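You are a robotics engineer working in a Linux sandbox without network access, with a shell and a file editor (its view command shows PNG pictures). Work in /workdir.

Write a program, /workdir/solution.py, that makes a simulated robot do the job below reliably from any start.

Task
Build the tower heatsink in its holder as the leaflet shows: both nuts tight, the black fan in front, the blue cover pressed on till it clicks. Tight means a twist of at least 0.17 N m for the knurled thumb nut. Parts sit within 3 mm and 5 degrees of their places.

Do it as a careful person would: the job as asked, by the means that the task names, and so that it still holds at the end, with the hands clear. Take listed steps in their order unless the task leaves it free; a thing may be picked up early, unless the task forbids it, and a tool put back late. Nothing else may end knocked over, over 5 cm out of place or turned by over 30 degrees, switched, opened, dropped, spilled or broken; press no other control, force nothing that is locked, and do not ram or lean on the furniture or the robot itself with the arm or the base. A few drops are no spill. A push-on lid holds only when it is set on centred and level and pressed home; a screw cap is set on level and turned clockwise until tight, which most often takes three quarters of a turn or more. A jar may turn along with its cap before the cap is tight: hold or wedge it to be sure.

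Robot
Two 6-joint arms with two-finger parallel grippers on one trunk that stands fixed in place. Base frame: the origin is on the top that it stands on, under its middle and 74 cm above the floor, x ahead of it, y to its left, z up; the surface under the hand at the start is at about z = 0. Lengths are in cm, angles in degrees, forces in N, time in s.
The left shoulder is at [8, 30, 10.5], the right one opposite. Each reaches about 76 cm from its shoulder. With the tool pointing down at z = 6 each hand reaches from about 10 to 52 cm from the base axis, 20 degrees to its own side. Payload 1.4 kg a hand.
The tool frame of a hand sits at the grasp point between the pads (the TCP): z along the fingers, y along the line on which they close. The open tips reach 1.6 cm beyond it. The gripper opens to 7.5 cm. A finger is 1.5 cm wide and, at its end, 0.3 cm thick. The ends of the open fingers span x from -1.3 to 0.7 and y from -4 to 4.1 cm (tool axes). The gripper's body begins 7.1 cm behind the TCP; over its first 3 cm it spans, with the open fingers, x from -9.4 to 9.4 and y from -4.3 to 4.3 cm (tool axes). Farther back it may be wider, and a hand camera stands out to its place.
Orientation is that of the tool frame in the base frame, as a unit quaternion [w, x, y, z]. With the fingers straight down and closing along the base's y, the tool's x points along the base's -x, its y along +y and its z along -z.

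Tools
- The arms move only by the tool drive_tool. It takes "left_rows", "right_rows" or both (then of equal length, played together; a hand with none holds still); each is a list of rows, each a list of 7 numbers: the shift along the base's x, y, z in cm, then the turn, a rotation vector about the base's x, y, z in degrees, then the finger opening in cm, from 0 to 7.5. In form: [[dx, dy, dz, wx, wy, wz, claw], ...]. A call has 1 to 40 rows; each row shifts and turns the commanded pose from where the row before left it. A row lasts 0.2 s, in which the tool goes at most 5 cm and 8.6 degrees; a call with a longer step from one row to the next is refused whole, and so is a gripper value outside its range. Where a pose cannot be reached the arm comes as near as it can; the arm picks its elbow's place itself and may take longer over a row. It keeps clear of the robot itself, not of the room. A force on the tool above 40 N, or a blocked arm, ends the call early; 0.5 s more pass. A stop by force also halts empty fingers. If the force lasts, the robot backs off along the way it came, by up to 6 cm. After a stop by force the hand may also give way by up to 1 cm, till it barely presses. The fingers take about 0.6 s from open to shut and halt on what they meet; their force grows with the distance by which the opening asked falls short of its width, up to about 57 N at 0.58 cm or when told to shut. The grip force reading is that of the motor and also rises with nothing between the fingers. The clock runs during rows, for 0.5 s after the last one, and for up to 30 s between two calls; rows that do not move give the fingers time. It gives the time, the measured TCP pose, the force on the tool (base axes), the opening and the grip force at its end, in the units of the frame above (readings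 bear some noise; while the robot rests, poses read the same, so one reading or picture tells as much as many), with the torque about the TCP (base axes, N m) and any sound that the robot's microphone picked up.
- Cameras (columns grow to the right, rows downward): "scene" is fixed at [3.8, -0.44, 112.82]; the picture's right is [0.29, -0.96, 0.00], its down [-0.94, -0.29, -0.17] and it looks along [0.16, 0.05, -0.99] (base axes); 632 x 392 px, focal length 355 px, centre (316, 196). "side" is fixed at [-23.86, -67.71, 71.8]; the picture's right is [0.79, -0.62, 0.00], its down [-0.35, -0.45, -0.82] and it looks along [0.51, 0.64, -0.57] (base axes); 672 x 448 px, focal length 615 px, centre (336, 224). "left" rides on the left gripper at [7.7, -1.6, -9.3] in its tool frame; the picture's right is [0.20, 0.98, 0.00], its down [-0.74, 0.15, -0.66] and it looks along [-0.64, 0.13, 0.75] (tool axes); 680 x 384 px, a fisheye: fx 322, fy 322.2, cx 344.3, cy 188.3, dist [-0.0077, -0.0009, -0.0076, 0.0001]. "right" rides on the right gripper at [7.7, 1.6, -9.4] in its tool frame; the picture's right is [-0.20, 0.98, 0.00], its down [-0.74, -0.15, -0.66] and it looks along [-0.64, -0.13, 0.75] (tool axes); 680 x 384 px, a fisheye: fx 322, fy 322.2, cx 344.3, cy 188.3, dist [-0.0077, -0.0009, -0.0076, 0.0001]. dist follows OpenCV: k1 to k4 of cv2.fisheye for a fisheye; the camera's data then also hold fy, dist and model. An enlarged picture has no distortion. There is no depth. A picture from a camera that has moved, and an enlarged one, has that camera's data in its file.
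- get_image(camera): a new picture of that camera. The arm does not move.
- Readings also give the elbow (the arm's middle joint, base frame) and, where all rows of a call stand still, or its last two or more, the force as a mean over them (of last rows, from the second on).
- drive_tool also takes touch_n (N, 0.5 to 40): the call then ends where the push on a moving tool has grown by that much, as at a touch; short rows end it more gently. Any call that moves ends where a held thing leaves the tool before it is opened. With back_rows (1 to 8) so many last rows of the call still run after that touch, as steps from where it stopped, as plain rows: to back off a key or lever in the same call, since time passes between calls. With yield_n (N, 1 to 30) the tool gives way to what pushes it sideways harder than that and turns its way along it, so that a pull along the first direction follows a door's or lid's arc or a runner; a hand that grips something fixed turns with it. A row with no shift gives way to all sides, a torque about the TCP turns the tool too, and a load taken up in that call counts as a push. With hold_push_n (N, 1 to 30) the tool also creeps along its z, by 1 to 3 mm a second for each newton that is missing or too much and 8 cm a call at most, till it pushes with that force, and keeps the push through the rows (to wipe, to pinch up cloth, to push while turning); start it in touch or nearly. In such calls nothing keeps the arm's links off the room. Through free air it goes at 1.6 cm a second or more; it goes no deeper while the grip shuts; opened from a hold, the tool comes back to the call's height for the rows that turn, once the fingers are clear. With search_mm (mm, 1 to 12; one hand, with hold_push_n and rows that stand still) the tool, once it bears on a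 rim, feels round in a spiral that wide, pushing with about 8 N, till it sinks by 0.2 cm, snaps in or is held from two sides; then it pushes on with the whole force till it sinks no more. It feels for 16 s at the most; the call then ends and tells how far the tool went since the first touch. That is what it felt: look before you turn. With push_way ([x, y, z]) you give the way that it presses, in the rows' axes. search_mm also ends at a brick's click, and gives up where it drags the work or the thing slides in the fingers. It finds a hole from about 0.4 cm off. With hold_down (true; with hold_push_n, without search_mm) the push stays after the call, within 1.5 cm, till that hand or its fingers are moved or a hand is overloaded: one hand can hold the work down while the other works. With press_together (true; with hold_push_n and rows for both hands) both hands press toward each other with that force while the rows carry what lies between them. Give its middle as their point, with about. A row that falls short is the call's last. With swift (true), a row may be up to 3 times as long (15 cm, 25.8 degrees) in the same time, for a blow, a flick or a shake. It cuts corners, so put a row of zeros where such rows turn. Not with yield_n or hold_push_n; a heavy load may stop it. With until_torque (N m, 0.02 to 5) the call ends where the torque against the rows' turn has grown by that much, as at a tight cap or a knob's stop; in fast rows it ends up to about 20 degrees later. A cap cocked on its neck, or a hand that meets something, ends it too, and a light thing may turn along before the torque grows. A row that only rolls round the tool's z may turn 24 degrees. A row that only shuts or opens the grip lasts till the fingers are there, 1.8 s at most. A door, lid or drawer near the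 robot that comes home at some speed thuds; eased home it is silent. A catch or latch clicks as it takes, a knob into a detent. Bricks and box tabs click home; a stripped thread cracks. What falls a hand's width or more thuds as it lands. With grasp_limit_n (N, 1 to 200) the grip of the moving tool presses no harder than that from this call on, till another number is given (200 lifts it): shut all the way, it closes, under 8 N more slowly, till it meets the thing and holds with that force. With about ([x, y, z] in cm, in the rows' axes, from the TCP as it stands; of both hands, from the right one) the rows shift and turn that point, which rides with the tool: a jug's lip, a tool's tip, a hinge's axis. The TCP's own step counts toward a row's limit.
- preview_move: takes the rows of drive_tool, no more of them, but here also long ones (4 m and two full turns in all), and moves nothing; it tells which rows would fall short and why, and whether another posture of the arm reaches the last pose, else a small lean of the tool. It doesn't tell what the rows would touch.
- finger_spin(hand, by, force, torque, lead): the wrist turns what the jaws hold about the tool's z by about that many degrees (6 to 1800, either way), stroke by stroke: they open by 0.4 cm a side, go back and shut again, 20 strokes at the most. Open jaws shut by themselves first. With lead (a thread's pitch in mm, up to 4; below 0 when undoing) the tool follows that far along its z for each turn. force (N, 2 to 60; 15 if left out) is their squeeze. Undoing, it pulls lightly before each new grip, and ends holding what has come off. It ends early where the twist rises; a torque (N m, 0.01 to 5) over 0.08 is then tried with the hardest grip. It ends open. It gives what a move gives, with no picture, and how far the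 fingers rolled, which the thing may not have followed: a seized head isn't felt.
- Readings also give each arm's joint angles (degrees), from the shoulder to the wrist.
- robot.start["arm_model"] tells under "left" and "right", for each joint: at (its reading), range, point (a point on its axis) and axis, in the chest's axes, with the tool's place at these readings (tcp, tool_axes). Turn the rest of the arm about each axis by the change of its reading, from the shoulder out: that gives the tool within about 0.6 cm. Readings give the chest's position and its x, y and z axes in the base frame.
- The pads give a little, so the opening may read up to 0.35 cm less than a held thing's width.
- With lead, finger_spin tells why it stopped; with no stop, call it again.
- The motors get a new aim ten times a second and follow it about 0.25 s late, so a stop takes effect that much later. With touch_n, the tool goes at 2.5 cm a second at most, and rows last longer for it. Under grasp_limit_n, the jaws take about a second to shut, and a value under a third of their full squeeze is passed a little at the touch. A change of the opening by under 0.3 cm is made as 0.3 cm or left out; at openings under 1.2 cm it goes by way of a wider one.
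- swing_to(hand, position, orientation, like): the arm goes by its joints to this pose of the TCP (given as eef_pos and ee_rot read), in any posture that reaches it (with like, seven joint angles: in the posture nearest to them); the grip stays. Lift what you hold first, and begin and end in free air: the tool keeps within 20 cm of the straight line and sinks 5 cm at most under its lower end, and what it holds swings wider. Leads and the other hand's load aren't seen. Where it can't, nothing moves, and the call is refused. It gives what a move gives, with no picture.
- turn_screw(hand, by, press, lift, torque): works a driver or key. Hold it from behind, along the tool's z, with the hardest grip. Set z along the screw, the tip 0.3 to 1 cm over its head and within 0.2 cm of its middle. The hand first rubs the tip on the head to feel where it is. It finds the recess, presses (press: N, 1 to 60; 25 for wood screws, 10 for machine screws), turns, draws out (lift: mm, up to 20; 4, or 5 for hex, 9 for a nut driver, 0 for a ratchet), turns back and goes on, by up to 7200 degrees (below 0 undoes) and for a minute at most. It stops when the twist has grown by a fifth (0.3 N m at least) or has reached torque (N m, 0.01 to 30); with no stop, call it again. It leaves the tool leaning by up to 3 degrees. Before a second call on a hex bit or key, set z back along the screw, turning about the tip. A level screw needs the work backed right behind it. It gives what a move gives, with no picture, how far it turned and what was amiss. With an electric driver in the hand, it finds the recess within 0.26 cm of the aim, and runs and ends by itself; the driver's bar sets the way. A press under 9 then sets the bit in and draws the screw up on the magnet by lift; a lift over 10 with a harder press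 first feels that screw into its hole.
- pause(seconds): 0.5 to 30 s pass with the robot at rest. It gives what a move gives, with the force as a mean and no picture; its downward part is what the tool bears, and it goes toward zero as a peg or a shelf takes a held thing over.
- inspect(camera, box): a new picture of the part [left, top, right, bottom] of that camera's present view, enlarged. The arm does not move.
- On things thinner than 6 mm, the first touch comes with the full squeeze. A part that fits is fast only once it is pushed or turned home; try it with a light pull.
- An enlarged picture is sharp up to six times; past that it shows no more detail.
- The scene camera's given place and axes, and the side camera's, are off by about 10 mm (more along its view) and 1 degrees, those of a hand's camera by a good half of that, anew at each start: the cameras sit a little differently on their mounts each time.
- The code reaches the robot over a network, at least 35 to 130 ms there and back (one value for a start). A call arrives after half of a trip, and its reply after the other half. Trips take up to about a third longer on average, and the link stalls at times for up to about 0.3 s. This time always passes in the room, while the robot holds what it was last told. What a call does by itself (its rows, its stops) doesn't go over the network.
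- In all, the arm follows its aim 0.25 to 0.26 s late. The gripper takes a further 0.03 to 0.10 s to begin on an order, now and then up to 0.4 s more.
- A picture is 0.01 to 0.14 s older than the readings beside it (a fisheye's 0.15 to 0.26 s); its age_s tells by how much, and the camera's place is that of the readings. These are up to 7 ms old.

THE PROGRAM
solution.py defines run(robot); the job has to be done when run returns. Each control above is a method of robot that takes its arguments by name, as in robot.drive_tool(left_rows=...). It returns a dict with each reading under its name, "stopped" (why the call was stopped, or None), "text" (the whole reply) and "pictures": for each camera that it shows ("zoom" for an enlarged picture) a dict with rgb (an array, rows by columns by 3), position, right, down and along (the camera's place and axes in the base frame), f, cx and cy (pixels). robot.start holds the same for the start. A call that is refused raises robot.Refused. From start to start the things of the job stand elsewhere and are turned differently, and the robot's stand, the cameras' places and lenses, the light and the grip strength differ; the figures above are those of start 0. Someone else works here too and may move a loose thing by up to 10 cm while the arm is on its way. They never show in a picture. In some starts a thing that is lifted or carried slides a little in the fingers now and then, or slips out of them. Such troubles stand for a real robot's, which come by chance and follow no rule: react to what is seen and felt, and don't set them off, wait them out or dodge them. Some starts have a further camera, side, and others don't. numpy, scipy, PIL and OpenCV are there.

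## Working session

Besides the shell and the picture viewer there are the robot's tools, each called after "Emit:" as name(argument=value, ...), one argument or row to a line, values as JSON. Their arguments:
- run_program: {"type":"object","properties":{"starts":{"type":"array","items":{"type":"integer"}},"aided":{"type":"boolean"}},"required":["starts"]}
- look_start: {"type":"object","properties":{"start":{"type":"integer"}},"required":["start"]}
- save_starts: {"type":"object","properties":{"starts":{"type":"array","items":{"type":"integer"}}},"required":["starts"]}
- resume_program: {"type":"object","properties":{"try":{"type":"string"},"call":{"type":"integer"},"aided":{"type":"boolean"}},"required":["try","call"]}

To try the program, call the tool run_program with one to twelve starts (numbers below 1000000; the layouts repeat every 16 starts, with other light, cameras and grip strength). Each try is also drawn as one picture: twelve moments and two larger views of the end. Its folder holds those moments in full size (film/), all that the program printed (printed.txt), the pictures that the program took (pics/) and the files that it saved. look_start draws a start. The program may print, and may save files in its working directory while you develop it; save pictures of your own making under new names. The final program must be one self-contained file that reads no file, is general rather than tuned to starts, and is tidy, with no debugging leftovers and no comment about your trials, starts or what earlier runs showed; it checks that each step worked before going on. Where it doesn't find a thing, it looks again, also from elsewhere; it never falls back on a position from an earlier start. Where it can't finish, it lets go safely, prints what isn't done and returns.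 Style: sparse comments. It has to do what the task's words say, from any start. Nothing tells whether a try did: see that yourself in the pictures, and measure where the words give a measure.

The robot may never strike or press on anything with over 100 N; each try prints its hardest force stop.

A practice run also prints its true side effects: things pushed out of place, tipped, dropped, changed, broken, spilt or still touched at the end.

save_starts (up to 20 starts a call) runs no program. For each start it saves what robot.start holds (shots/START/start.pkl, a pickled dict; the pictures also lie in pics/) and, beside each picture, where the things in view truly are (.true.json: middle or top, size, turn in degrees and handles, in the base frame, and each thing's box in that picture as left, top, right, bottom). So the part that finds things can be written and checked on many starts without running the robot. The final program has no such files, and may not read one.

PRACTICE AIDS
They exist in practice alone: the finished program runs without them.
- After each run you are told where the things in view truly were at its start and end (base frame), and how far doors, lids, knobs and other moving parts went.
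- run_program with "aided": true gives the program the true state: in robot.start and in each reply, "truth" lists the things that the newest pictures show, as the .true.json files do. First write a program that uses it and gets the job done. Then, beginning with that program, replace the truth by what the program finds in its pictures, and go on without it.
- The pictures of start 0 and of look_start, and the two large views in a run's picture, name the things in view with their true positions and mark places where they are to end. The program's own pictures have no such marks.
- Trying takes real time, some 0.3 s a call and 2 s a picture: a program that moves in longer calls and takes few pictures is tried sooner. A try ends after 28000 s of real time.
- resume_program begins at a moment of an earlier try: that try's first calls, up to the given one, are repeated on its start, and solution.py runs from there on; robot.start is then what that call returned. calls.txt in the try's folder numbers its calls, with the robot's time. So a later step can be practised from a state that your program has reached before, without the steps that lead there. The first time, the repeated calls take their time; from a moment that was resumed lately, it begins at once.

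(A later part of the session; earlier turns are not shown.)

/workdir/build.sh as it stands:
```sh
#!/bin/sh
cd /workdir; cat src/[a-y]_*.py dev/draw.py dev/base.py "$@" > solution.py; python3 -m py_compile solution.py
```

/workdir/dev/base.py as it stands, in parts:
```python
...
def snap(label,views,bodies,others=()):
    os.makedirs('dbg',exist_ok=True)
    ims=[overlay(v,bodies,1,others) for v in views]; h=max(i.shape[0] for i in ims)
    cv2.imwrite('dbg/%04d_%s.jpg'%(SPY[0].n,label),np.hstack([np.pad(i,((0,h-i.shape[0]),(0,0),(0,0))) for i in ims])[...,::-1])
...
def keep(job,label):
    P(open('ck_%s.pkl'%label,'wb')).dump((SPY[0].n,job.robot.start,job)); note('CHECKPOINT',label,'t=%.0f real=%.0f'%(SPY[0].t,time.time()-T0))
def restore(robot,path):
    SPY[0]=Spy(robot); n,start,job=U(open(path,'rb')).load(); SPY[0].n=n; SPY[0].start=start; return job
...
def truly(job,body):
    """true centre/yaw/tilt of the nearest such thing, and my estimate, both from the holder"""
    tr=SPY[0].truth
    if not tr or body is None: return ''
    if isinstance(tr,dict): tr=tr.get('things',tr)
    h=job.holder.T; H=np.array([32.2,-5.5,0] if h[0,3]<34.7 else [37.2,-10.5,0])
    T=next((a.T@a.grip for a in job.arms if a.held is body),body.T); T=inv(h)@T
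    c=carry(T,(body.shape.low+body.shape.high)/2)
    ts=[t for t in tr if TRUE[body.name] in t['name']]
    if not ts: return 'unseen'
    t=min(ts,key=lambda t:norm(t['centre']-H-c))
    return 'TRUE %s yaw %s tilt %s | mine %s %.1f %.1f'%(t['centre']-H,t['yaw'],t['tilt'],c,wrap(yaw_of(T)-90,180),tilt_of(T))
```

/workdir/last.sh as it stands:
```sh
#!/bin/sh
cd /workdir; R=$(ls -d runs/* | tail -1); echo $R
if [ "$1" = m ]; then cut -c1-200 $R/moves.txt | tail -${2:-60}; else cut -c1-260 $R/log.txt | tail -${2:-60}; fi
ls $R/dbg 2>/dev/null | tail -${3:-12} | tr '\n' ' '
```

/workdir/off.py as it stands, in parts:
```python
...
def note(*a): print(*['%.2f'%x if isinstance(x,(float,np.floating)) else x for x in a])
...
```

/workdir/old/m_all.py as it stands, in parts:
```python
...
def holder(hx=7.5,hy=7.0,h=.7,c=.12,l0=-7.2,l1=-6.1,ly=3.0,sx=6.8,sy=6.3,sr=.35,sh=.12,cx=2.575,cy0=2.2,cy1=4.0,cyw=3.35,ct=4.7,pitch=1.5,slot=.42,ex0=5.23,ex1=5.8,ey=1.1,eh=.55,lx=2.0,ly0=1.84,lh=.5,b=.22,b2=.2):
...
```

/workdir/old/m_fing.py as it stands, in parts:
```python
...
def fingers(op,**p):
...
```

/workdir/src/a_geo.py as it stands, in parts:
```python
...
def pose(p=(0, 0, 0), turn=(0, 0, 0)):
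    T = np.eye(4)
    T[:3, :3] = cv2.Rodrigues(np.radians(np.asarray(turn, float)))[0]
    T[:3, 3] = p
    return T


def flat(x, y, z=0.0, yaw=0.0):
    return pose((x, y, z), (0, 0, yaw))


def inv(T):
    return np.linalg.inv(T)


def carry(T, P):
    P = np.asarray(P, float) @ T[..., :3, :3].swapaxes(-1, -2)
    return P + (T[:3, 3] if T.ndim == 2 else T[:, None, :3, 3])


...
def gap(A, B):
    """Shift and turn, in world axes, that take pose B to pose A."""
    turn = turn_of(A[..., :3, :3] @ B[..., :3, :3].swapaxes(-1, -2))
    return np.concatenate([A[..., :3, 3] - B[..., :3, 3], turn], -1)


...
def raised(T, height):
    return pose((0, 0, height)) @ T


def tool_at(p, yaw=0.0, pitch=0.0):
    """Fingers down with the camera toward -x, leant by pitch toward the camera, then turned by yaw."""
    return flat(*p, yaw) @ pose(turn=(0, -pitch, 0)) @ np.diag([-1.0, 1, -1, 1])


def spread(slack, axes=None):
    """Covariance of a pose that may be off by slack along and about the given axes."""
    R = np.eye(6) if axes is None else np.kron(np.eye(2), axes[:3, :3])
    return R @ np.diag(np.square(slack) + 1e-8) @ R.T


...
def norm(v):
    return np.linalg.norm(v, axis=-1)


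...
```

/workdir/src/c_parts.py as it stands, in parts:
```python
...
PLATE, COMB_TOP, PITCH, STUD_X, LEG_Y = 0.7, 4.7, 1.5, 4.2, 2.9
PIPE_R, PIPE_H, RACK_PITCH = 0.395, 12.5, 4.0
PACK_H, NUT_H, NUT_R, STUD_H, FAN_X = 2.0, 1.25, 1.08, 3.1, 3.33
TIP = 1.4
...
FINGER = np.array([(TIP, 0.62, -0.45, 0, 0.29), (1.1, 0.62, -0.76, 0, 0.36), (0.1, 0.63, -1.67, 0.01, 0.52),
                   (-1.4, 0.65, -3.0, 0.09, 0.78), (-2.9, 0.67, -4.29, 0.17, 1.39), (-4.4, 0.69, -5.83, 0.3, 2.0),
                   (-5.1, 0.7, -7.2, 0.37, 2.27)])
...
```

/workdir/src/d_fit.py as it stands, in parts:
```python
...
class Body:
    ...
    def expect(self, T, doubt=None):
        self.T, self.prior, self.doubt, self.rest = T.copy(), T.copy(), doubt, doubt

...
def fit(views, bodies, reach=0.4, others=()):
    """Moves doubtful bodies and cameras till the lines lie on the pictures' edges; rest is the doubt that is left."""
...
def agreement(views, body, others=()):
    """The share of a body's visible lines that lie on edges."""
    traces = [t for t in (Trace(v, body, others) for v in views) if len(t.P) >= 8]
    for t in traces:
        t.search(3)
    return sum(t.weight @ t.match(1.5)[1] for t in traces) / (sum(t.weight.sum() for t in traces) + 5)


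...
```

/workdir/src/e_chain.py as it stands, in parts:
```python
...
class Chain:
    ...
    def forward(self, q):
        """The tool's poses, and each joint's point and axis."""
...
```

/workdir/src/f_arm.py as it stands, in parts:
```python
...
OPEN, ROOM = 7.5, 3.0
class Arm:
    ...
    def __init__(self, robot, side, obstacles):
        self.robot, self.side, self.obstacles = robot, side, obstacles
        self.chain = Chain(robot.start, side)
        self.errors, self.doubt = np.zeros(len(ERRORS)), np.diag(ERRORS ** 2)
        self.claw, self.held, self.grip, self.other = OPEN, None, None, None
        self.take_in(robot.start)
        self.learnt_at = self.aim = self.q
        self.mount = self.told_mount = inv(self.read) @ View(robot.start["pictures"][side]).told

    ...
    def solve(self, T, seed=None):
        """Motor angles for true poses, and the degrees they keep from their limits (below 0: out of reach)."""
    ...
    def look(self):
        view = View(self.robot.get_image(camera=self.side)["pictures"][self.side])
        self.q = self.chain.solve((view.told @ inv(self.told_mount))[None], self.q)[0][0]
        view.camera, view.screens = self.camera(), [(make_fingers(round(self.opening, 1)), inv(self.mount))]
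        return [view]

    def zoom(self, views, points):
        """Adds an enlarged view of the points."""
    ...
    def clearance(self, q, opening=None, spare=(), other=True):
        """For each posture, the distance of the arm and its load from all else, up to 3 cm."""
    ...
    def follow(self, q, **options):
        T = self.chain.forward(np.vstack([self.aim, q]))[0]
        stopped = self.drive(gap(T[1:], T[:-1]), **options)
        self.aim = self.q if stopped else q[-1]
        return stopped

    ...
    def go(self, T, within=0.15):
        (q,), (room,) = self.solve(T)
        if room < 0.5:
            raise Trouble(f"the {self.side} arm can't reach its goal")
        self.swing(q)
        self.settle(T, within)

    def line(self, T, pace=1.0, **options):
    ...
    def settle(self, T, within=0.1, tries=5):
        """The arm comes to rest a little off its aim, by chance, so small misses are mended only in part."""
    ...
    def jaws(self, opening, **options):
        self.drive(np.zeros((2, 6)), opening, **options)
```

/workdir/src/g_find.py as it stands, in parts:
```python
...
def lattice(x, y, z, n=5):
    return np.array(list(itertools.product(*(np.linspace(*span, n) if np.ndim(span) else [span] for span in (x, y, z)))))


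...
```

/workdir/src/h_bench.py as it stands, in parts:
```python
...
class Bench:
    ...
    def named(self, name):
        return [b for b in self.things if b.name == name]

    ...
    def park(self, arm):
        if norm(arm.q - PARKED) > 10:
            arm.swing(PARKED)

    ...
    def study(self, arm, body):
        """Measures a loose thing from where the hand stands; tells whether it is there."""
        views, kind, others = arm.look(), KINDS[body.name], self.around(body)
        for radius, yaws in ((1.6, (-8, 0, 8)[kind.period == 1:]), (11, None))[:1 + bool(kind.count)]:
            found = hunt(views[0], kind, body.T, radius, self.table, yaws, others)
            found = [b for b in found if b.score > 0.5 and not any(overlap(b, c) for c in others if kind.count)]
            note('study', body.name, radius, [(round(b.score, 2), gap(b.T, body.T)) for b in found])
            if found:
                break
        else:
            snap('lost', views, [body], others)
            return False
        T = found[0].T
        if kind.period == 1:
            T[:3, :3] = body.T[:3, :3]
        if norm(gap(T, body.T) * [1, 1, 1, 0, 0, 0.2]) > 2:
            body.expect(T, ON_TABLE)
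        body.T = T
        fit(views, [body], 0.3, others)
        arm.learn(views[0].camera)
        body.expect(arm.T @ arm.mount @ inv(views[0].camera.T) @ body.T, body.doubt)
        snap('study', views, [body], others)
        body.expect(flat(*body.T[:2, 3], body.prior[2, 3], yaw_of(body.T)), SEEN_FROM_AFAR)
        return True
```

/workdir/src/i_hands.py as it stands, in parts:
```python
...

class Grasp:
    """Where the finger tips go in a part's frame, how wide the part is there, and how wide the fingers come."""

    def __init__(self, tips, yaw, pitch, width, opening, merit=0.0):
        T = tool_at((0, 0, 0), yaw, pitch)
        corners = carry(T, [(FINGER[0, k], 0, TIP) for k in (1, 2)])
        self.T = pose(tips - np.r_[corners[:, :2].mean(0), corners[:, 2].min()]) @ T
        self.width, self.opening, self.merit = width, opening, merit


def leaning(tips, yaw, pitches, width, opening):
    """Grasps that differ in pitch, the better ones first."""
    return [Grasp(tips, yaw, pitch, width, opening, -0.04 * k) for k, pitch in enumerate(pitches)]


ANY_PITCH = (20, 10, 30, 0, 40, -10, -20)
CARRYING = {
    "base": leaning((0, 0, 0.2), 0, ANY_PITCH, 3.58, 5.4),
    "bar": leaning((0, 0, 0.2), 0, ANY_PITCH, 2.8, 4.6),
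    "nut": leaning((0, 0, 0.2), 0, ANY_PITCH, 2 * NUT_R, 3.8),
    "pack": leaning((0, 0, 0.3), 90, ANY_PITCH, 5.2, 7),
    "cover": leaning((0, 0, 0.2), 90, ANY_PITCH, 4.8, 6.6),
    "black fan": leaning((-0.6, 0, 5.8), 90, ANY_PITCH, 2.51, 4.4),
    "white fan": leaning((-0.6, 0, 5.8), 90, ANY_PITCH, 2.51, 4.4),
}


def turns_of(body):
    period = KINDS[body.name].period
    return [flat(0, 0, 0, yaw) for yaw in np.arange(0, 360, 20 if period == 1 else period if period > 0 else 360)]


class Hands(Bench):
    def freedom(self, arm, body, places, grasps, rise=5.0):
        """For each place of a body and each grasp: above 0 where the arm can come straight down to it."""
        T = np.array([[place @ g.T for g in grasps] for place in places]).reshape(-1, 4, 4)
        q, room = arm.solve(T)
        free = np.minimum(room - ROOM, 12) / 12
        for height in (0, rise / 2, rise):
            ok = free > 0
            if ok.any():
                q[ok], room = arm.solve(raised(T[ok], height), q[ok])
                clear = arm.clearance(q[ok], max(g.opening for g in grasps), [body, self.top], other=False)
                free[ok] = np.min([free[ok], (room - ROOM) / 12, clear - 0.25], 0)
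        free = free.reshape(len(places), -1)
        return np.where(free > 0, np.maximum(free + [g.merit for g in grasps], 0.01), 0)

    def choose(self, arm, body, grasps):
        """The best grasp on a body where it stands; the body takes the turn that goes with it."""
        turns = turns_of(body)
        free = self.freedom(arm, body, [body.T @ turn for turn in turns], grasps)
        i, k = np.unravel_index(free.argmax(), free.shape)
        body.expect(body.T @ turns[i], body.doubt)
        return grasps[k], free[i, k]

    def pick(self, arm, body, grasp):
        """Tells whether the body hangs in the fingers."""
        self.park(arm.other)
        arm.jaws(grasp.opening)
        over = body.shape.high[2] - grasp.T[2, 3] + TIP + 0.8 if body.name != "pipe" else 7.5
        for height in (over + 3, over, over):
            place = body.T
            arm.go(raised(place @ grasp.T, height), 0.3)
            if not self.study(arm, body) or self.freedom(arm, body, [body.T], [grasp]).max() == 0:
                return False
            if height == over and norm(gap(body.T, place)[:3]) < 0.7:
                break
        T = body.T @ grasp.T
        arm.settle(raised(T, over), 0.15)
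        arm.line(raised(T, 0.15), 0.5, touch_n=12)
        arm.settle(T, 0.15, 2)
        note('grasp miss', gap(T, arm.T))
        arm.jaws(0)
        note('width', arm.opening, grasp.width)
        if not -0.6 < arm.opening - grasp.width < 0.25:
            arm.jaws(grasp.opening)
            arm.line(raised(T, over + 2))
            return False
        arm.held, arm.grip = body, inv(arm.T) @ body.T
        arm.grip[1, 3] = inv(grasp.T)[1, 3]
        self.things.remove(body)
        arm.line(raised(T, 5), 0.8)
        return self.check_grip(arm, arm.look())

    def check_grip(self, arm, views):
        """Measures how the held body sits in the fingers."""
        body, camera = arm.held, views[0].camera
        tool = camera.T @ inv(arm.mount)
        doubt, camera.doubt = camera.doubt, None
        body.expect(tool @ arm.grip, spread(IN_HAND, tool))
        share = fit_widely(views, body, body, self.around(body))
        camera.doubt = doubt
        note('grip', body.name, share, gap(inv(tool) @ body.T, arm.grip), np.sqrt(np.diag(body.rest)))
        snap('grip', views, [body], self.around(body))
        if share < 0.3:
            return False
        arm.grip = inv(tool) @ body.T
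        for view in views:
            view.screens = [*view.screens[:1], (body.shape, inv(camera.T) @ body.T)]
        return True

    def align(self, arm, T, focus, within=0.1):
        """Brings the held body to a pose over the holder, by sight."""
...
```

```bash
cd /workdir && ./last.sh m 70
```

```text
runs/013_start3
# 1 0.96
43 drive t79 r n2 d[0. 0. 0. 0. 0. 0.] c5.90  -> p[ 30.56 -19.6   15.34] F[-0.31  0.   -0.55] M[-0.01  0.01  0.01] o5.90 g0  
44 drive t82 r n13 d[-2.78 39.01 -6.3  10.17 -5.68 -4.73] c5.90  -> p[27.84 19.4   8.91] F[-1.  -3.7 -0.7] M[0.   0.02 0.01] o5.90 g0  
# study base 1.60 [(np.float64(0.61), array([ 0.18,  0.14, -0.  ,  0.  ,  0.  , -0.54]))]
46 drive t83 r n1 d[ 0.18  0.17 -3.02  0.03  0.01 -0.56] c5.90  -> p[27.89 19.51  5.61] F[0.  0.3 0.6] M[-0.03  0.02  0.01] o5.90 g0  
# study base 1.60 [(np.float64(0.53), array([ 0.2 , -0.06,  0.  ,  0.  , -0.  , -0.15]))]
48 drive t85 r n1 d[ 0.15 -0.18  0.14  0.12 -0.04 -0.24] c5.90  -> p[27.97 19.28  5.76] F[0.8 3.1 0.8] M[0.01 0.   0.03] o5.90 g0  
49 drive t86 r n1 d[ 0.04  0.02  0.12  0.2  -0.11 -0.17] c5.90  -> p[28.06 19.37  5.87] F[ 0.  -1.4 -1.1] M[0.03 0.02 0.04] o5.90 g0  
50 drive t88 r n7 d[ 0.01  0.05 -3.12  0.   -0.    0.  ] c5.90 {'touch_n': 12} -> p[28.04 19.32  2.97] F[1.6 3.1 1.9] M[0.02 0.05 0.  ] o5.90 g0  
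51 drive t88 r n1 d[ 0.    0.   -0.15  0.    0.    0.  ] c5.90  -> p[28.04 19.37  2.92] F[ 0.5 -0.2  0.4] M[-0.03 -0.02  0.  ] o5.90 g0  
# grasp miss [ 0.04 -0.   -0.18  0.2  -0.11 -0.28]
52 drive t90 r n2 d[0. 0. 0. 0. 0. 0.] c0.00  -> p[28.05 19.46  2.86] F[0.14 1.04 2.3 ] M[-0.01 -0.02 -0.03] o5.14 g53  
# width 5.14 5.20
53 drive t92 r n7 d[-0.02 -0.08  4.99 -0.    0.   -0.  ] c0.00  -> p[28.06 19.32  7.77] F[-0.1 -1.3 -1.5] M[0.03 0.   0.  ] o5.14 g52  
# grip base 0.50 [ 0.04 -0.   -0.06 -0.19 -0.6   0.12] [0.02 0.03 0.02 0.56 0.48 0.52]
# True TRUE [-9.  29.8  6.4] yaw 58.0 tilt 0 | mine [-8.72 29.83  6.52] 57.8 0.3
# CHECKPOINT base_held t=92 real=11
55 drive t96 r n16 d[  9.12 -30.09   0.5   -3.58   0.79  32.36] c0.00  -> p[ 37.15 -10.92   8.19] F[ 2.8  0.4 -1. ] M[-0.06  0.01 -0.03] o5.14 g53  
56 drive t97 r n1 d[ 0.01  0.05  0.02  0.28 -0.2   0.33] c0.00  -> p[ 37.16 -10.87   8.18] F[ 1.2  0.9 -1.9] M[-0.04  0.01 -0.02] o5.14 g53  
# grip base 0.55 [-0.    0.01 -0.02 -0.43 -0.01 -0.17] [0.01 0.02 0.01 0.33 0.18 0.23]
# align 0.66 [ 0.04  0.18  0.12  0.47 -0.42 -0.16] model [ 0.04  0.18  0.12  0.47 -0.45 -0.16] TRUE [-0.2 -0.1  7.4] yaw 90.0 tilt 1 | mine [-0.03 -0.16  7.33] -89.8 0.7
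59 drive t99 r n1 d[ 0.01  0.06  0.02 -0.09 -0.1  -0.35] c0.00  -> p[ 37.2  -10.83   8.19] F[ 1.2  0.9 -1.4] M[-0.04  0.01 -0.04] o5.14 g53  
# grip base 0.54 [-0.   -0.    0.   -0.03 -0.01 -0.02] [0.01 0.02 0.01 0.34 0.18 0.23]
# align 0.66 [-0.01  0.15  0.14  0.3  -0.18 -0.19] model [-0.02  0.14  0.13  0.3  -0.2  -0.19] TRUE [-0.2 -0.1  7.4] yaw 90.0 tilt 1 | mine [ 0.03 -0.14  7.32] -89.8 0.4
62 drive t101 r n1 d[ 0.01  0.01  0.01 -0.02  0.02 -0.04] c0.00  -> p[ 37.06 -10.77   8.18] F[ 1.  -0.2 -1.6] M[-0.01  0.03  0.04] o5.14 g53  
63 drive t102 r n1 d[ 0.06  0.02  0.03  0.11 -0.03 -0.15] c0.00  -> p[ 37.08 -10.76   8.2 ] F[-1.3 -0.2 -1.9] M[0.01 0.03 0.  ] o5.14 g53  
64 drive t103 r n1 d[ 0.05  0.01  0.03  0.11 -0.03 -0.15] c0.00  -> p[ 37.28 -10.75   8.21] F[ 2.1 -0.2 -1.4] M[ 0.02 -0.03  0.05] o5.14 g52  
# grip base 0.54 [ 0.    0.   -0.    0.01  0.04  0.01] [0.01 0.02 0.01 0.34 0.18 0.24]
# align 0.65 [-0.1   0.05  0.09  0.02  0.24 -0.06] model [-0.11  0.08  0.09  0.03  0.23 -0.04] TRUE [-0.1  0.   7.4] yaw 90.0 tilt 1 | mine [ 0.11 -0.08  7.36] -90.0 0.2
67 drive t105 r n1 d[ 0.01 -0.02  0.    0.04  0.01 -0.01] c0.00  -> p[ 37.28 -10.76   8.21] F[ 1.3  0.  -1.5] M[ 0.01 -0.02  0.01] o5.14 g53  
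68 drive t106 r n4 d[ 0.02  0.04 -3.91 -0.    0.01 -0.  ] c0.00  -> p[ 37.29 -10.78   4.65] F[-0.5  0.8 -0.7] M[-0.05  0.    0.  ] o5.14 g53  
69 drive t107 r n1 d[-0.03  0.03 -0.14 -0.1   0.25  0.03] c0.00  -> p[ 37.26 -10.7    4.31] F[-2.3 -1.  -1.9] M[-0.04 -0.05 -0.02] o5.14 g53  
# grip base 0.59 [ 0.01 -0.01 -0.01 -0.08  0.08 -0.15] [0.01 0.03 0.02 0.64 0.32 0.54]
# align 0.66 [-0.09 -0.01  0.06 -0.01  0.08 -0.17] model [-0.09  0.01  0.07 -0.01  0.05 -0.16] TRUE [-0.1  0.   3.6] yaw 90.0 tilt 1 | mine [ 0.09 -0.01  3.48] -89.8 0.0
72 drive t109 r n1 d[-0.01 -0.05 -0.04  0.1   0.02 -0.17] c0.00  -> p[ 37.28 -10.74   4.33] F[ 0.1 -0.1 -0.7] M[-0.05  0.01 -0.01] o5.14 g53  
73 drive t111 r n6 d[ 0.    0.01 -1.71 -0.    0.01 -0.  ] c0.00 {'touch_n': 8} -> p[ 37.24 -10.77   3.22] F[1.9 1.5 2. ] M[-0.45  0.05 -0.05] o5.14 g53 stopped in row 6 (right hand): the force on the 
# stopped in row 6 (right hand): the force on the tool changed by as much as was asked; the commanded pose now lies on the row's line, as far along as the tool got
# [ 0.02 -0.03  0.21 -0.24 -0.01  0.05]
74 drive t112 r n2 d[0. 0. 0. 0. 0. 0.] c5.90  -> p[ 37.27 -10.75   3.22] F[-0.65 -0.07  0.17] M[-0.05 -0.04  0.02] o5.94 g0  
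75 drive t114 r n6 d[ 0.   -0.03  6.02  0.01 -0.01  0.  ] c5.90  -> p[ 37.4  -10.73   9.14] F[ 0.7 -0.1 -0.7] M[ 0.   -0.08  0.02] o5.94 g0  
# [0.03 0.   0.03 0.47 0.09 0.23] TRUE [-0.2  0.   2.4] yaw 90.0 tilt 0 | mine [ 0.04 -0.01  2.28] -89.8 0.5
# CHECKPOINT base t=114 real=38
0045_study.jpg 0047_study.jpg 0054_grip.jpg 0058_align.jpg 0058_grip.jpg 0061_align.jpg 0061_grip.jpg 0066_align.jpg 0066_grip.jpg 0071_align.jpg 0071_grip.jpg 0077_after.jpg 
```

```bash
cd /workdir && cat > vw.py <<'E'
import sys,glob,cv2,numpy as np
R=sorted(glob.glob('/workdir/runs/*'))[-1]
args=sys.argv[1:]
if args[0].startswith('r='): R=glob.glob('/workdir/runs/%03d_*'%int(args.pop(0)[2:]))[0]
W=1300
if args[0].startswith('w='): W=int(args.pop(0)[2:])
ims=[cv2.imread(sorted(glob.glob(R+'/dbg/*'+a+'*') or glob.glob(R+'/pics/*'+a+'*png') or glob.glob(R+'/'+a))[0]) for a in args]
rows=[];row=[]
for i in ims:
    if row and sum(k.shape[1] for k in row)+i.shape[1]>1400: rows.append(row); row=[]
    row.append(i)
rows.append(row)
rows=[np.hstack([np.pad(i,((0,max(k.shape[0] for k in r)-i.shape[0]),(0,0),(0,0))) for i in r]) for r in rows]
w=max(r.shape[1] for r in rows); o=np.vstack([np.pad(r,((0,0),(0,w-r.shape[1]),(0,0))) for r in rows])
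k=min(1,W/w); cv2.imwrite('/workdir/v/a.png',cv2.resize(o,None,fx=k,fy=k,interpolation=cv2.INTER_AREA))
E
python3 vw.py 0047_study 0054_grip 0077_after
```

```text
(no output)
```

View /workdir/v/a.png

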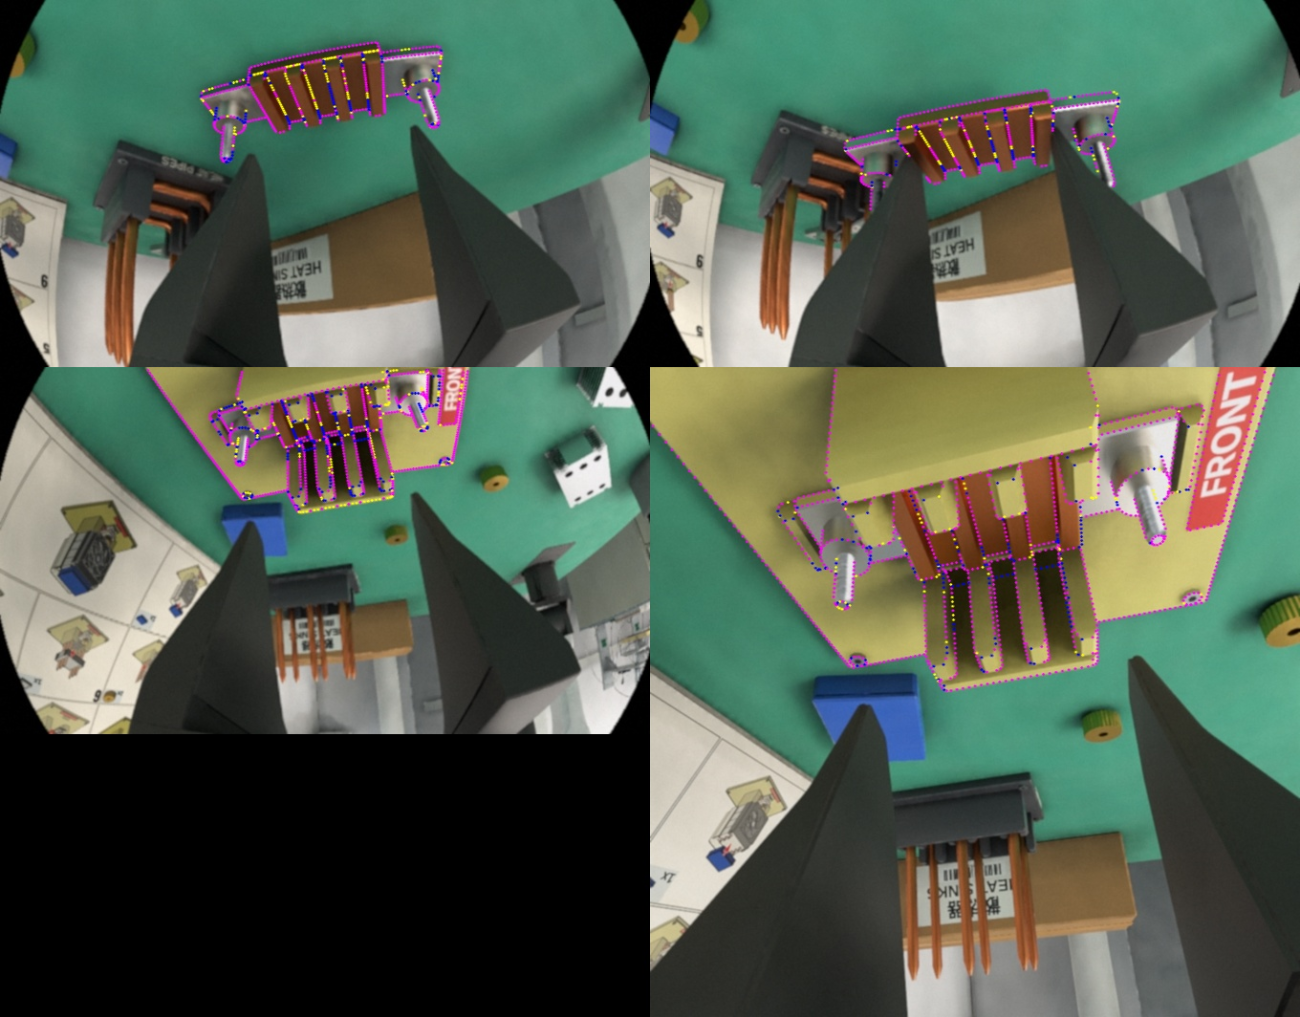

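```bash
cd /workdir && python3 - <<'E'
def sub(path, a, b, n=1):
    s=open(path).read(); assert a in s, (path,a); open(path,'w').write(s.replace(a,b,n))
f='src/i_hands.py'
s=open(f).read()
a=s.index("class Grasp:"); b=s.index("def turns_of")
s=s[:a]+'''class Grasp:
    """Where the finger tips go in a part's frame, how wide the part is there, and how the fingers come to it."""

    def __init__(self, tips, yaw, pitch, width, opening, come, merit=0.0):
        T = tool_at((0, 0, 0), yaw, pitch)
        corners = carry(T, [(FINGER[0, k], 0, TIP) for k in (1, 2)])
        self.T = pose(tips - np.r_[corners[:, :2].mean(0), corners[:, 2].min()]) @ T
        self.before = pose(come) @ self.T
        self.width, self.opening, self.merit = width, opening, merit


def leaning(tips, yaw, pitches, width, opening, come):
    """Grasps that differ in pitch, the better ones first."""
    return [Grasp(tips, yaw, pitch, width, opening, come, -0.04 * k) for k, pitch in enumerate(pitches)]


ANY_PITCH = (20, 10, 30, 0, 40, -10, -20)
CARRYING = {
    "base": leaning((0, 0, 0.2), 0, ANY_PITCH, 3.58, 5.4, 2.5 * Z),
    "bar": leaning((0, 0, 0.2), 0, ANY_PITCH, 2.8, 4.6, 2.6 * Z),
    "nut": leaning((0, 0, 0.2), 0, ANY_PITCH, 2 * NUT_R, 3.8, 2.2 * Z),
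    "pack": leaning((0, 0, 0.3), 90, ANY_PITCH, 5.2, 7, 2.7 * Z),
    "cover": leaning((0, 0, 0.2), 90, ANY_PITCH, 4.8, 6.6, 2.3 * Z),
    "black fan": leaning((-0.6, 0, 5.8), 90, ANY_PITCH, 2.51, 4.4, 3.5 * Z),
    "white fan": leaning((-0.6, 0, 5.8), 90, ANY_PITCH, 2.51, 4.4, 3.5 * Z),
}


'''+s[b:]
a=s.index("    def freedom("); b=s.index("    def choose(")
s=s[:a]+'''    def freedom(self, arm, body, places, grasps):
        """For each place of a body and each grasp: above 0 where the arm can come to it and lift it."""
        T, before = (np.reshape([[place @ getattr(g, key) for g in grasps] for place in places], (-1, 4, 4))
                     for key in ("T", "before"))
        q, room = arm.solve(T)
        free = np.minimum(room - ROOM, 12) / 12
        for poses in (T, before, raised(T, 5)):
            ok = free > 0
            if ok.any():
                q[ok], room = arm.solve(poses[ok], q[ok])
                clear = arm.clearance(q[ok], max(g.opening for g in grasps), [body, self.top], other=False)
                free[ok] = np.min([free[ok], (room - ROOM) / 12, clear - 0.25], 0)
        free = free.reshape(len(places), -1)
        return np.where(free > 0, np.maximum(free + [g.merit for g in grasps], 0.01), 0)

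'''+s[b:]
a=s.index("    def pick("); b=s.index("    def check_grip(")
s=s[:a]+'''    def back_off(self, arm, T):
        """A pose behind T from which the camera has a wider view of what the hand would hold at T."""
        back = -(T @ arm.mount)[:3, 2]
        poses = np.array([pose(a * back + b * Z) @ T for a, b in ((7, 3), (5, 4), (3, 5), (2, 3), (0, 3), (0, 0))])
        q, room = arm.solve(poses)
        return poses[np.minimum(np.minimum(arm.clearance(q), room - ROOM), 2).argmax()]

    def pick(self, arm, body, grasp):
        """Tells whether the body hangs in the fingers."""
        self.park(arm.other)
        arm.jaws(grasp.opening)
        for step in range(4):
            place = body.T
            arm.go(place @ grasp.before if step else self.back_off(arm, place @ grasp.before), 0.2 if step else 1)
            if not self.study(arm, body) or self.freedom(arm, body, [body.T], [grasp]).max() == 0:
                return False
            if step and norm(gap(body.T, place)[:3]) < 0.5:
                break
        T = body.T @ grasp.T
        arm.settle(body.T @ grasp.before, 0.15)
        arm.line(T, 0.5, touch_n=12)
        arm.settle(T, 0.2, 2)
        note('grasp miss', gap(T, arm.T))
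        arm.jaws(0)
        note('width', arm.opening, grasp.width)
        if not -0.6 < arm.opening - grasp.width < 0.25:
            arm.jaws(grasp.opening)
            arm.line(body.T @ grasp.before)
            return False
        arm.held, arm.grip, arm.grasp = body, inv(arm.T) @ body.T, grasp
        arm.grip[1, 3] = inv(grasp.T)[1, 3]
        self.things.remove(body)
        arm.line(raised(T, 5), 0.8)
        return self.check_grip(arm, arm.look())

'''+s[b:]
s+='''
    def lower(self, arm, T, force=8):
        """Lowers the held body till it bears on something; tells how far above the pose T it is then."""
        stopped = arm.line(raised(T, -0.4) @ inv(arm.grip), 0.3, touch_n=force)
        miss = gap(arm.T @ arm.grip, T)
        note('lower', bool(stopped), miss)
        return miss[2]

    def let_go(self, arm):
        body, grasp = arm.held, arm.grasp
        body.expect(arm.T @ arm.grip)
        arm.jaws(grasp.opening)
        arm.held = None
        arm.line(body.T @ grasp.before @ inv(grasp.T) @ inv(body.T) @ arm.T, 0.8)
        return body

    def seated(self, arm, body, T):
        """Looks how far a part that was let go in the holder is from its place."""
        arm.go(self.back_off(arm, arm.T), 1)
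        views = arm.look()
        arm.zoom(views, body.corners())
        self.built.append(body)
        body.expect(T, spread((0.2, 0.2, 0.3, 2, 2, 2)))
        fit(views, self.built, 0.3, self.things)
        share, miss = agreement(views, body, self.built), gap(body.T, T)
        note('seated', body.name, share, miss, truly(self, body))
        snap('seated', views, self.built)
        body.expect(body.T)
'''
open(f,'w').write(s)
f='src/f_arm.py'
sub(f,'''        T = self.chain.forward(np.vstack([self.aim, q]))[0]
''','''        T = self.chain.forward(np.vstack([self.aim, q, q[-1], q[-1]]))[0]
''')
sub(f,"self.claw, self.held, self.grip, self.other = OPEN, None, None, None","self.claw, self.held, self.grip, self.grasp, self.other = OPEN, None, None, None, None")
sub('src/h_bench.py',"[(round(b.score, 2), gap(b.T, body.T)) for b in found]","*[x for b in found for x in (b.score, gap(b.T, body.T))]")
E
cat > dev/t.py <<'E'
def run(robot):
    j=restore(robot,'/workdir/runs/013_start3/ck_base.pkl'); a=j.left
    G=leaning((0.6,0,5),0,(45,40,50),2*(LEG_Y+PIPE_R),OPEN,(-3,0,0))
    for x in (PITCH,0,-PITCH):
        b=min(j.named('pipe'),key=lambda b:b.T[0,3])
        g,f=j.choose(a,b,G); note(G.index(g),f)
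        note(j.pick(a,b,g), truly(j,b))
        tg=j.holder.T@flat(x,0,PLATE+0.5); focus=carry(tg,lattice((-2,2),(-4,4),(1,8),2))
        a.go(raised(tg,4.3)@inv(a.grip))
        j.align(a,raised(tg,4.3),focus)
        j.lower(a,tg); j.let_go(a); j.seated(a,b,tg)
    keep(j,'pipes')
E
./build.sh dev/t.py
```

```text
(no output)
```

Emit:
resume_program(
  try="013_start3",
  call=77,
  aided=true,
)

```text
start 3: the program ran to its end; ended at 248 s after 84 calls; force stops 0; side effects: none; picture: runs/014_start3/film.png
truly, at the start (base frame, cm): copper base block middle [28.2, 19.4, 1.6], turned 58.0 degrees; looped heat pipe middle [40.6, 18.5, 7.0], turned -90.0 degrees; looped heat pipe middle [44.4, 18.5, 7.0], turned -90.0 degrees; looped heat pipe middle [48.4, 18.5, 7.0], turned -90.0 degrees; clamp bar middle [60.1, 26.3, 0.9], turned -110.0 degrees; fin pack middle [18.6, -14.3, 1.0], turned 95.0 degrees; fin pack middle [23.1, -40.1, 1.0], turned -98.0 degrees; fin pack middle [16.2, -1.3, 1.0], turned -49.0 degrees; fin pack middle [36.5, -43.7, 1.0], turned -40.0 degrees; slide-on fan middle [35.1, -26.2, 4.2], turned -116.0 degrees; slide-on fan middle [44.8, -31.8, 4.2], turned -128.0 degrees; knurled thumb nut middle [25.6, -1.1, 0.7], turned -63.0 degrees; knurled thumb nut middle [33.5, 6.2, 0.7], turned -114.0 degrees; top cover middle [45.5, 1.7, 0.7], turned -105.0 degrees; carton middle [48.0, 43.5, 4.5], turned 0.0 degrees; tower heatsink leaflet middle [62.2, -10.5, 13.3], turned -91.0 degrees
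truly, at the end (base frame, cm): copper base block middle [37.0, -10.5, 2.4], turned 90.0 degrees; looped heat pipe middle [38.6, -10.5, 7.6], turned -90.0 degrees; looped heat pipe middle [37.0, -10.5, 7.6], turned -90.0 degrees; looped heat pipe middle [35.4, -10.5, 7.6], turned -90.0 degrees; clamp bar middle [60.1, 26.3, 0.9], turned -110.0 degrees; fin pack middle [18.6, -14.3, 1.0], turned 95.0 degrees; fin pack middle [23.1, -40.1, 1.0], turned -98.0 degrees; fin pack middle [16.2, -1.3, 1.0], turned -49.0 degrees; fin pack middle [36.5, -43.7, 1.0], turned -40.0 degrees; slide-on fan middle [35.1, -26.2, 4.2], turned -116.0 degrees; slide-on fan middle [44.8, -31.8, 4.2], turned -128.0 degrees; knurled thumb nut middle [25.6, -1.1, 0.7], turned -63.0 degrees; knurled thumb nut middle [33.5, 6.2, 0.7], turned -114.0 degrees; top cover middle [45.5, 1.7, 0.7], turned -105.0 degrees; tower heatsink leaflet middle [62.2, -10.5, 13.3], turned -91.0 degrees; carton middle [48.0, -59.5, 4.5], turned 0.0 degrees
```

```bash
cd /workdir && ./last.sh l 70
```

```text
runs/014_start3
77 0 0.75
81 study pipe 1.60 0.70 [ 1.08 -0.14  0.   -0.   -0.    6.41] 0.63 [ 0.23 -0.14 -0.   -0.    0.   -5.93]
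84 study pipe 1.60 0.76 [ 0.16 -0.02  0.    0.   -0.    2.02] 0.71 [ -0.51   0.06  -0.     0.     0.   -11.41]
89 grasp miss [ 0.06 -0.06  0.05 -0.12 -0.14 -0.02]
90 width 6.50 6.59
92 grip pipe 0.65 [-0.04  0.03  0.07  0.06 -0.14 -0.22] [0.09 0.03 0.05 0.19 0.75 1.19]
92 True TRUE [ 3.4 29.  11.8] yaw -90.0 tilt 1 | mine [ 3.93 28.96 11.84] -89.7 0.5
97 grip pipe 0.71 [ 0.06 -0.02 -0.12  0.03  0.32 -0.01] [0.04 0.01 0.02 0.11 0.5  0.56]
97 align 0.59 [ 0.2   0.11  0.02 -0.07 -0.01  0.28] model [ 0.2   0.11  0.01 -0.05 -0.05  0.27] TRUE [ 1.1 -0.1 11.8] yaw -91.0 tilt 1 | mine [ 1.3  -0.12 11.76] 89.7 0.1
100 grip pipe 0.71 [ 0.   -0.   -0.01 -0.03  0.1  -0.05] [0.04 0.01 0.02 0.11 0.5  0.58]
100 align 0.59 [ 0.09  0.06 -0.01 -0.09 -0.1   0.11] model [ 0.08  0.05 -0.02 -0.07 -0.11  0.1 ] TRUE [ 1.2 -0.1 11.8] yaw -91.0 tilt 1 | mine [ 1.43 -0.06 11.79] 89.9 0.1
104 lower False [ 0.16 -0.01  0.03 -0.29 -0.24  0.3 ]
109 seated pipe 0.72 [-0.04 -0.   -0.22 -0.02  1.   -0.12] TRUE [1.3 0.  7.6] yaw -90.0 tilt 1 | mine [1.57 0.   7.25] 89.9 1.0
109 0 0.75
112 study pipe 1.60 0.76 [ 0.49 -0.23  0.   -0.   -0.    2.83] 0.64 [ -0.44  -0.23  -0.    -0.    -0.   -10.33]
114 study pipe 1.60 0.78 [-0.04 -0.   -0.   -0.    0.    0.03]
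117 grasp miss [-0.09 -0.09 -0.15  0.07  0.24 -0.23]
118 width 6.50 6.59
120 grip pipe 0.63 [-0.05  0.04  0.18 -0.1  -0.91  0.09] [0.09 0.03 0.05 0.19 0.73 1.15]
120 True TRUE [ 7.2 29.  11.6] yaw -90.0 tilt 0 | mine [ 7.64 28.9  11.6 ] -89.8 0.7
125 grip pipe 0.64 [ 0.01 -0.01  0.02 -0.08 -0.1  -0.14] [0.05 0.01 0.03 0.11 0.49 0.55]
125 align 0.56 [-0.17 -0.02  0.01  0.36  0.47 -0.34] model [-0.14 -0.    0.01  0.38  0.43 -0.31] TRUE [-0.1  0.1 11.8] yaw -90.0 tilt 1 | mine [ 0.09  0.05 11.76] -89.7 0.6
129 grip pipe 0.60 [-0.    0.01  0.02  0.07 -0.02  0.09] [0.05 0.01 0.03 0.11 0.49 0.56]
129 align 0.55 [ 0.01  0.02 -0.14  0.13  0.3   0.03] model [ 0.04  0.01 -0.14  0.11  0.27  0.05] TRUE [-0.3  0.  12. ] yaw -90.0 tilt 0 | mine [-0.06 -0.   11.9 ] 90.0 0.3
131 lower False [ 0.24  0.11 -0.    0.24 -0.84  0.67]
136 seated pipe 0.71 [-0.01  0.01 -0.21 -0.06  0.25  0.11] TRUE [-0.2  0.   7.6] yaw -90.0 tilt 0 | mine [0.02 0.02 7.25] -89.9 0.3
136 0 0.75
139 study pipe 1.60 0.83 [ 0.25 -0.23  0.   -0.   -0.    2.05] 0.73 [-0.6  -0.22 -0.   -0.   -0.   -9.78]
141 study pipe 1.60 0.84 [ 0.01  0.08 -0.   -0.    0.   -0.54]
144 grasp miss [ 0.07 -0.07 -0.02  0.06  0.07 -0.63]
145 width 6.50 6.59
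147 grip pipe 0.73 [-0.1   0.01  0.16  0.16 -0.98  0.34] [0.09 0.02 0.05 0.18 0.74 1.14]
147 True TRUE [11.3 29.  11.6] yaw -90.0 tilt 0 | mine [11.62 28.94 11.62] -89.7 0.8
154 grip pipe 0.59 [0.   0.02 0.05 0.15 0.63 0.04] [0.05 0.01 0.03 0.13 0.52 0.63]
154 align 0.50 [ 0.01  0.13  0.02  0.3  -0.62  0.11] model [ 0.01  0.12  0.01  0.29 -0.62  0.09] TRUE [-1.8 -0.1 11.8] yaw -90.0 tilt 1 | mine [-1.45 -0.09 11.75] 89.9 0.7
156 lower True [ 0.34  0.07  0.08  0.28 -0.61  0.54]
161 seated pipe 0.70 [-0.03  0.02 -0.19 -0.08  0.03 -0.31] TRUE [-1.8  0.   7.6] yaw -90.0 tilt 1 | mine [-1.53  0.03  7.27] 89.7 0.1
161 CHECKPOINT pipes t=248 real=126
0120_grip.jpg 0125_align.jpg 0125_grip.jpg 0129_align.jpg 0129_grip.jpg 0136_seated.jpg 0139_study.jpg 0141_study.jpg 0147_grip.jpg 0154_align.jpg 0154_grip.jpg 0161_seated.jpg 
```

```bash
cd /workdir && sed -i 's/\[32.2,-5.5,0\]/[32,-5.5,0]/; s/\[37.2,-10.5,0\]/[37,-10.5,0]/' dev/base.py && python3 vw.py 0154_align 0161_seated
```

```text
(no output)
```

View /workdir/v/a.png

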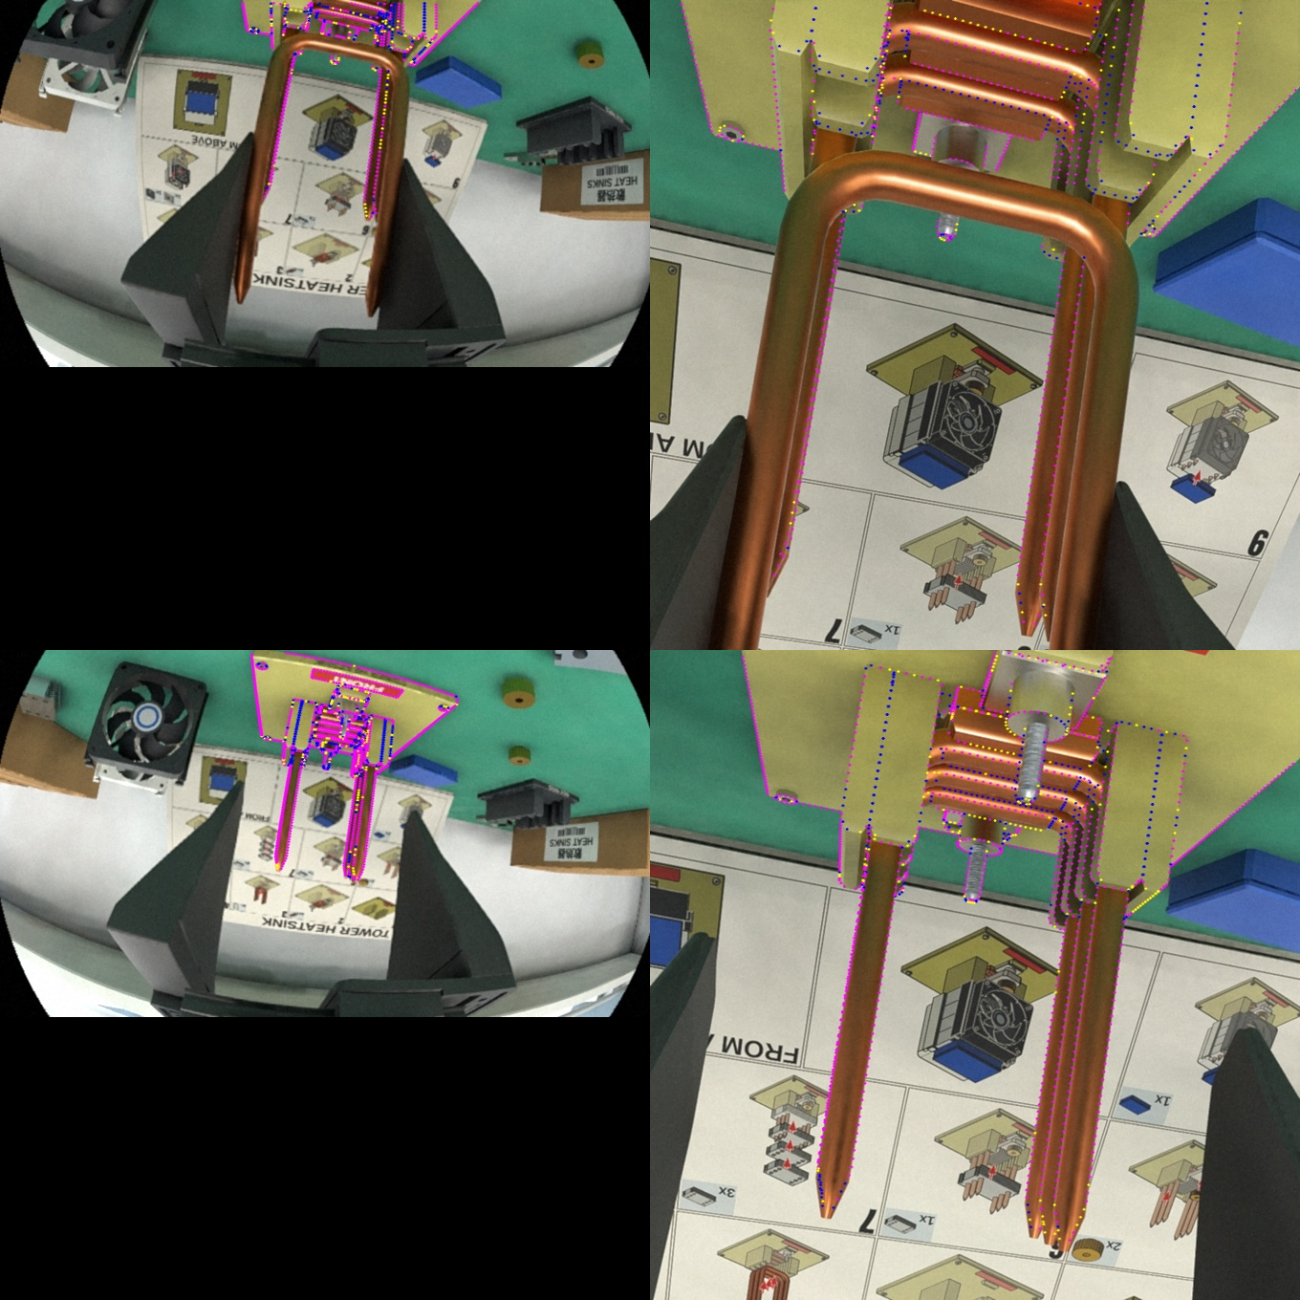

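```bash
cd /workdir && ls old; cat old/pfit.py 2>/dev/null | head -60; grep -l "def pfit\|def parfit\|def refine" old/*.py; ls runs/014_start3/pics | tr '\n' ' ' | sed 's/[0-9]*_[a-z]*.json//g'
```

```text
dev.py
k1.py
k2.py
k3.py
k4.py
k5.py
kin.py
lf.py
m_all.py
m_fing.py
m_fing2.py
m_holder.py
r1.py
r2.py
rect.py
src0
t1.py
t2.py
 095_zoom.png  100_left.png  104_left.png  113_left.png  118_left.png  119_zoom.png  121_left.png  122_zoom.png  132_left.png  133_zoom.png  136_left.png  138_left.png  145_left.png  150_left.png  151_zoom.png  154_left.png  155_zoom.png  162_left.png  163_zoom.png  166_left.png  169_left.png  175_left.png  182_left.png  183_zoom.png  190_left.png  191_zoom.png 
```

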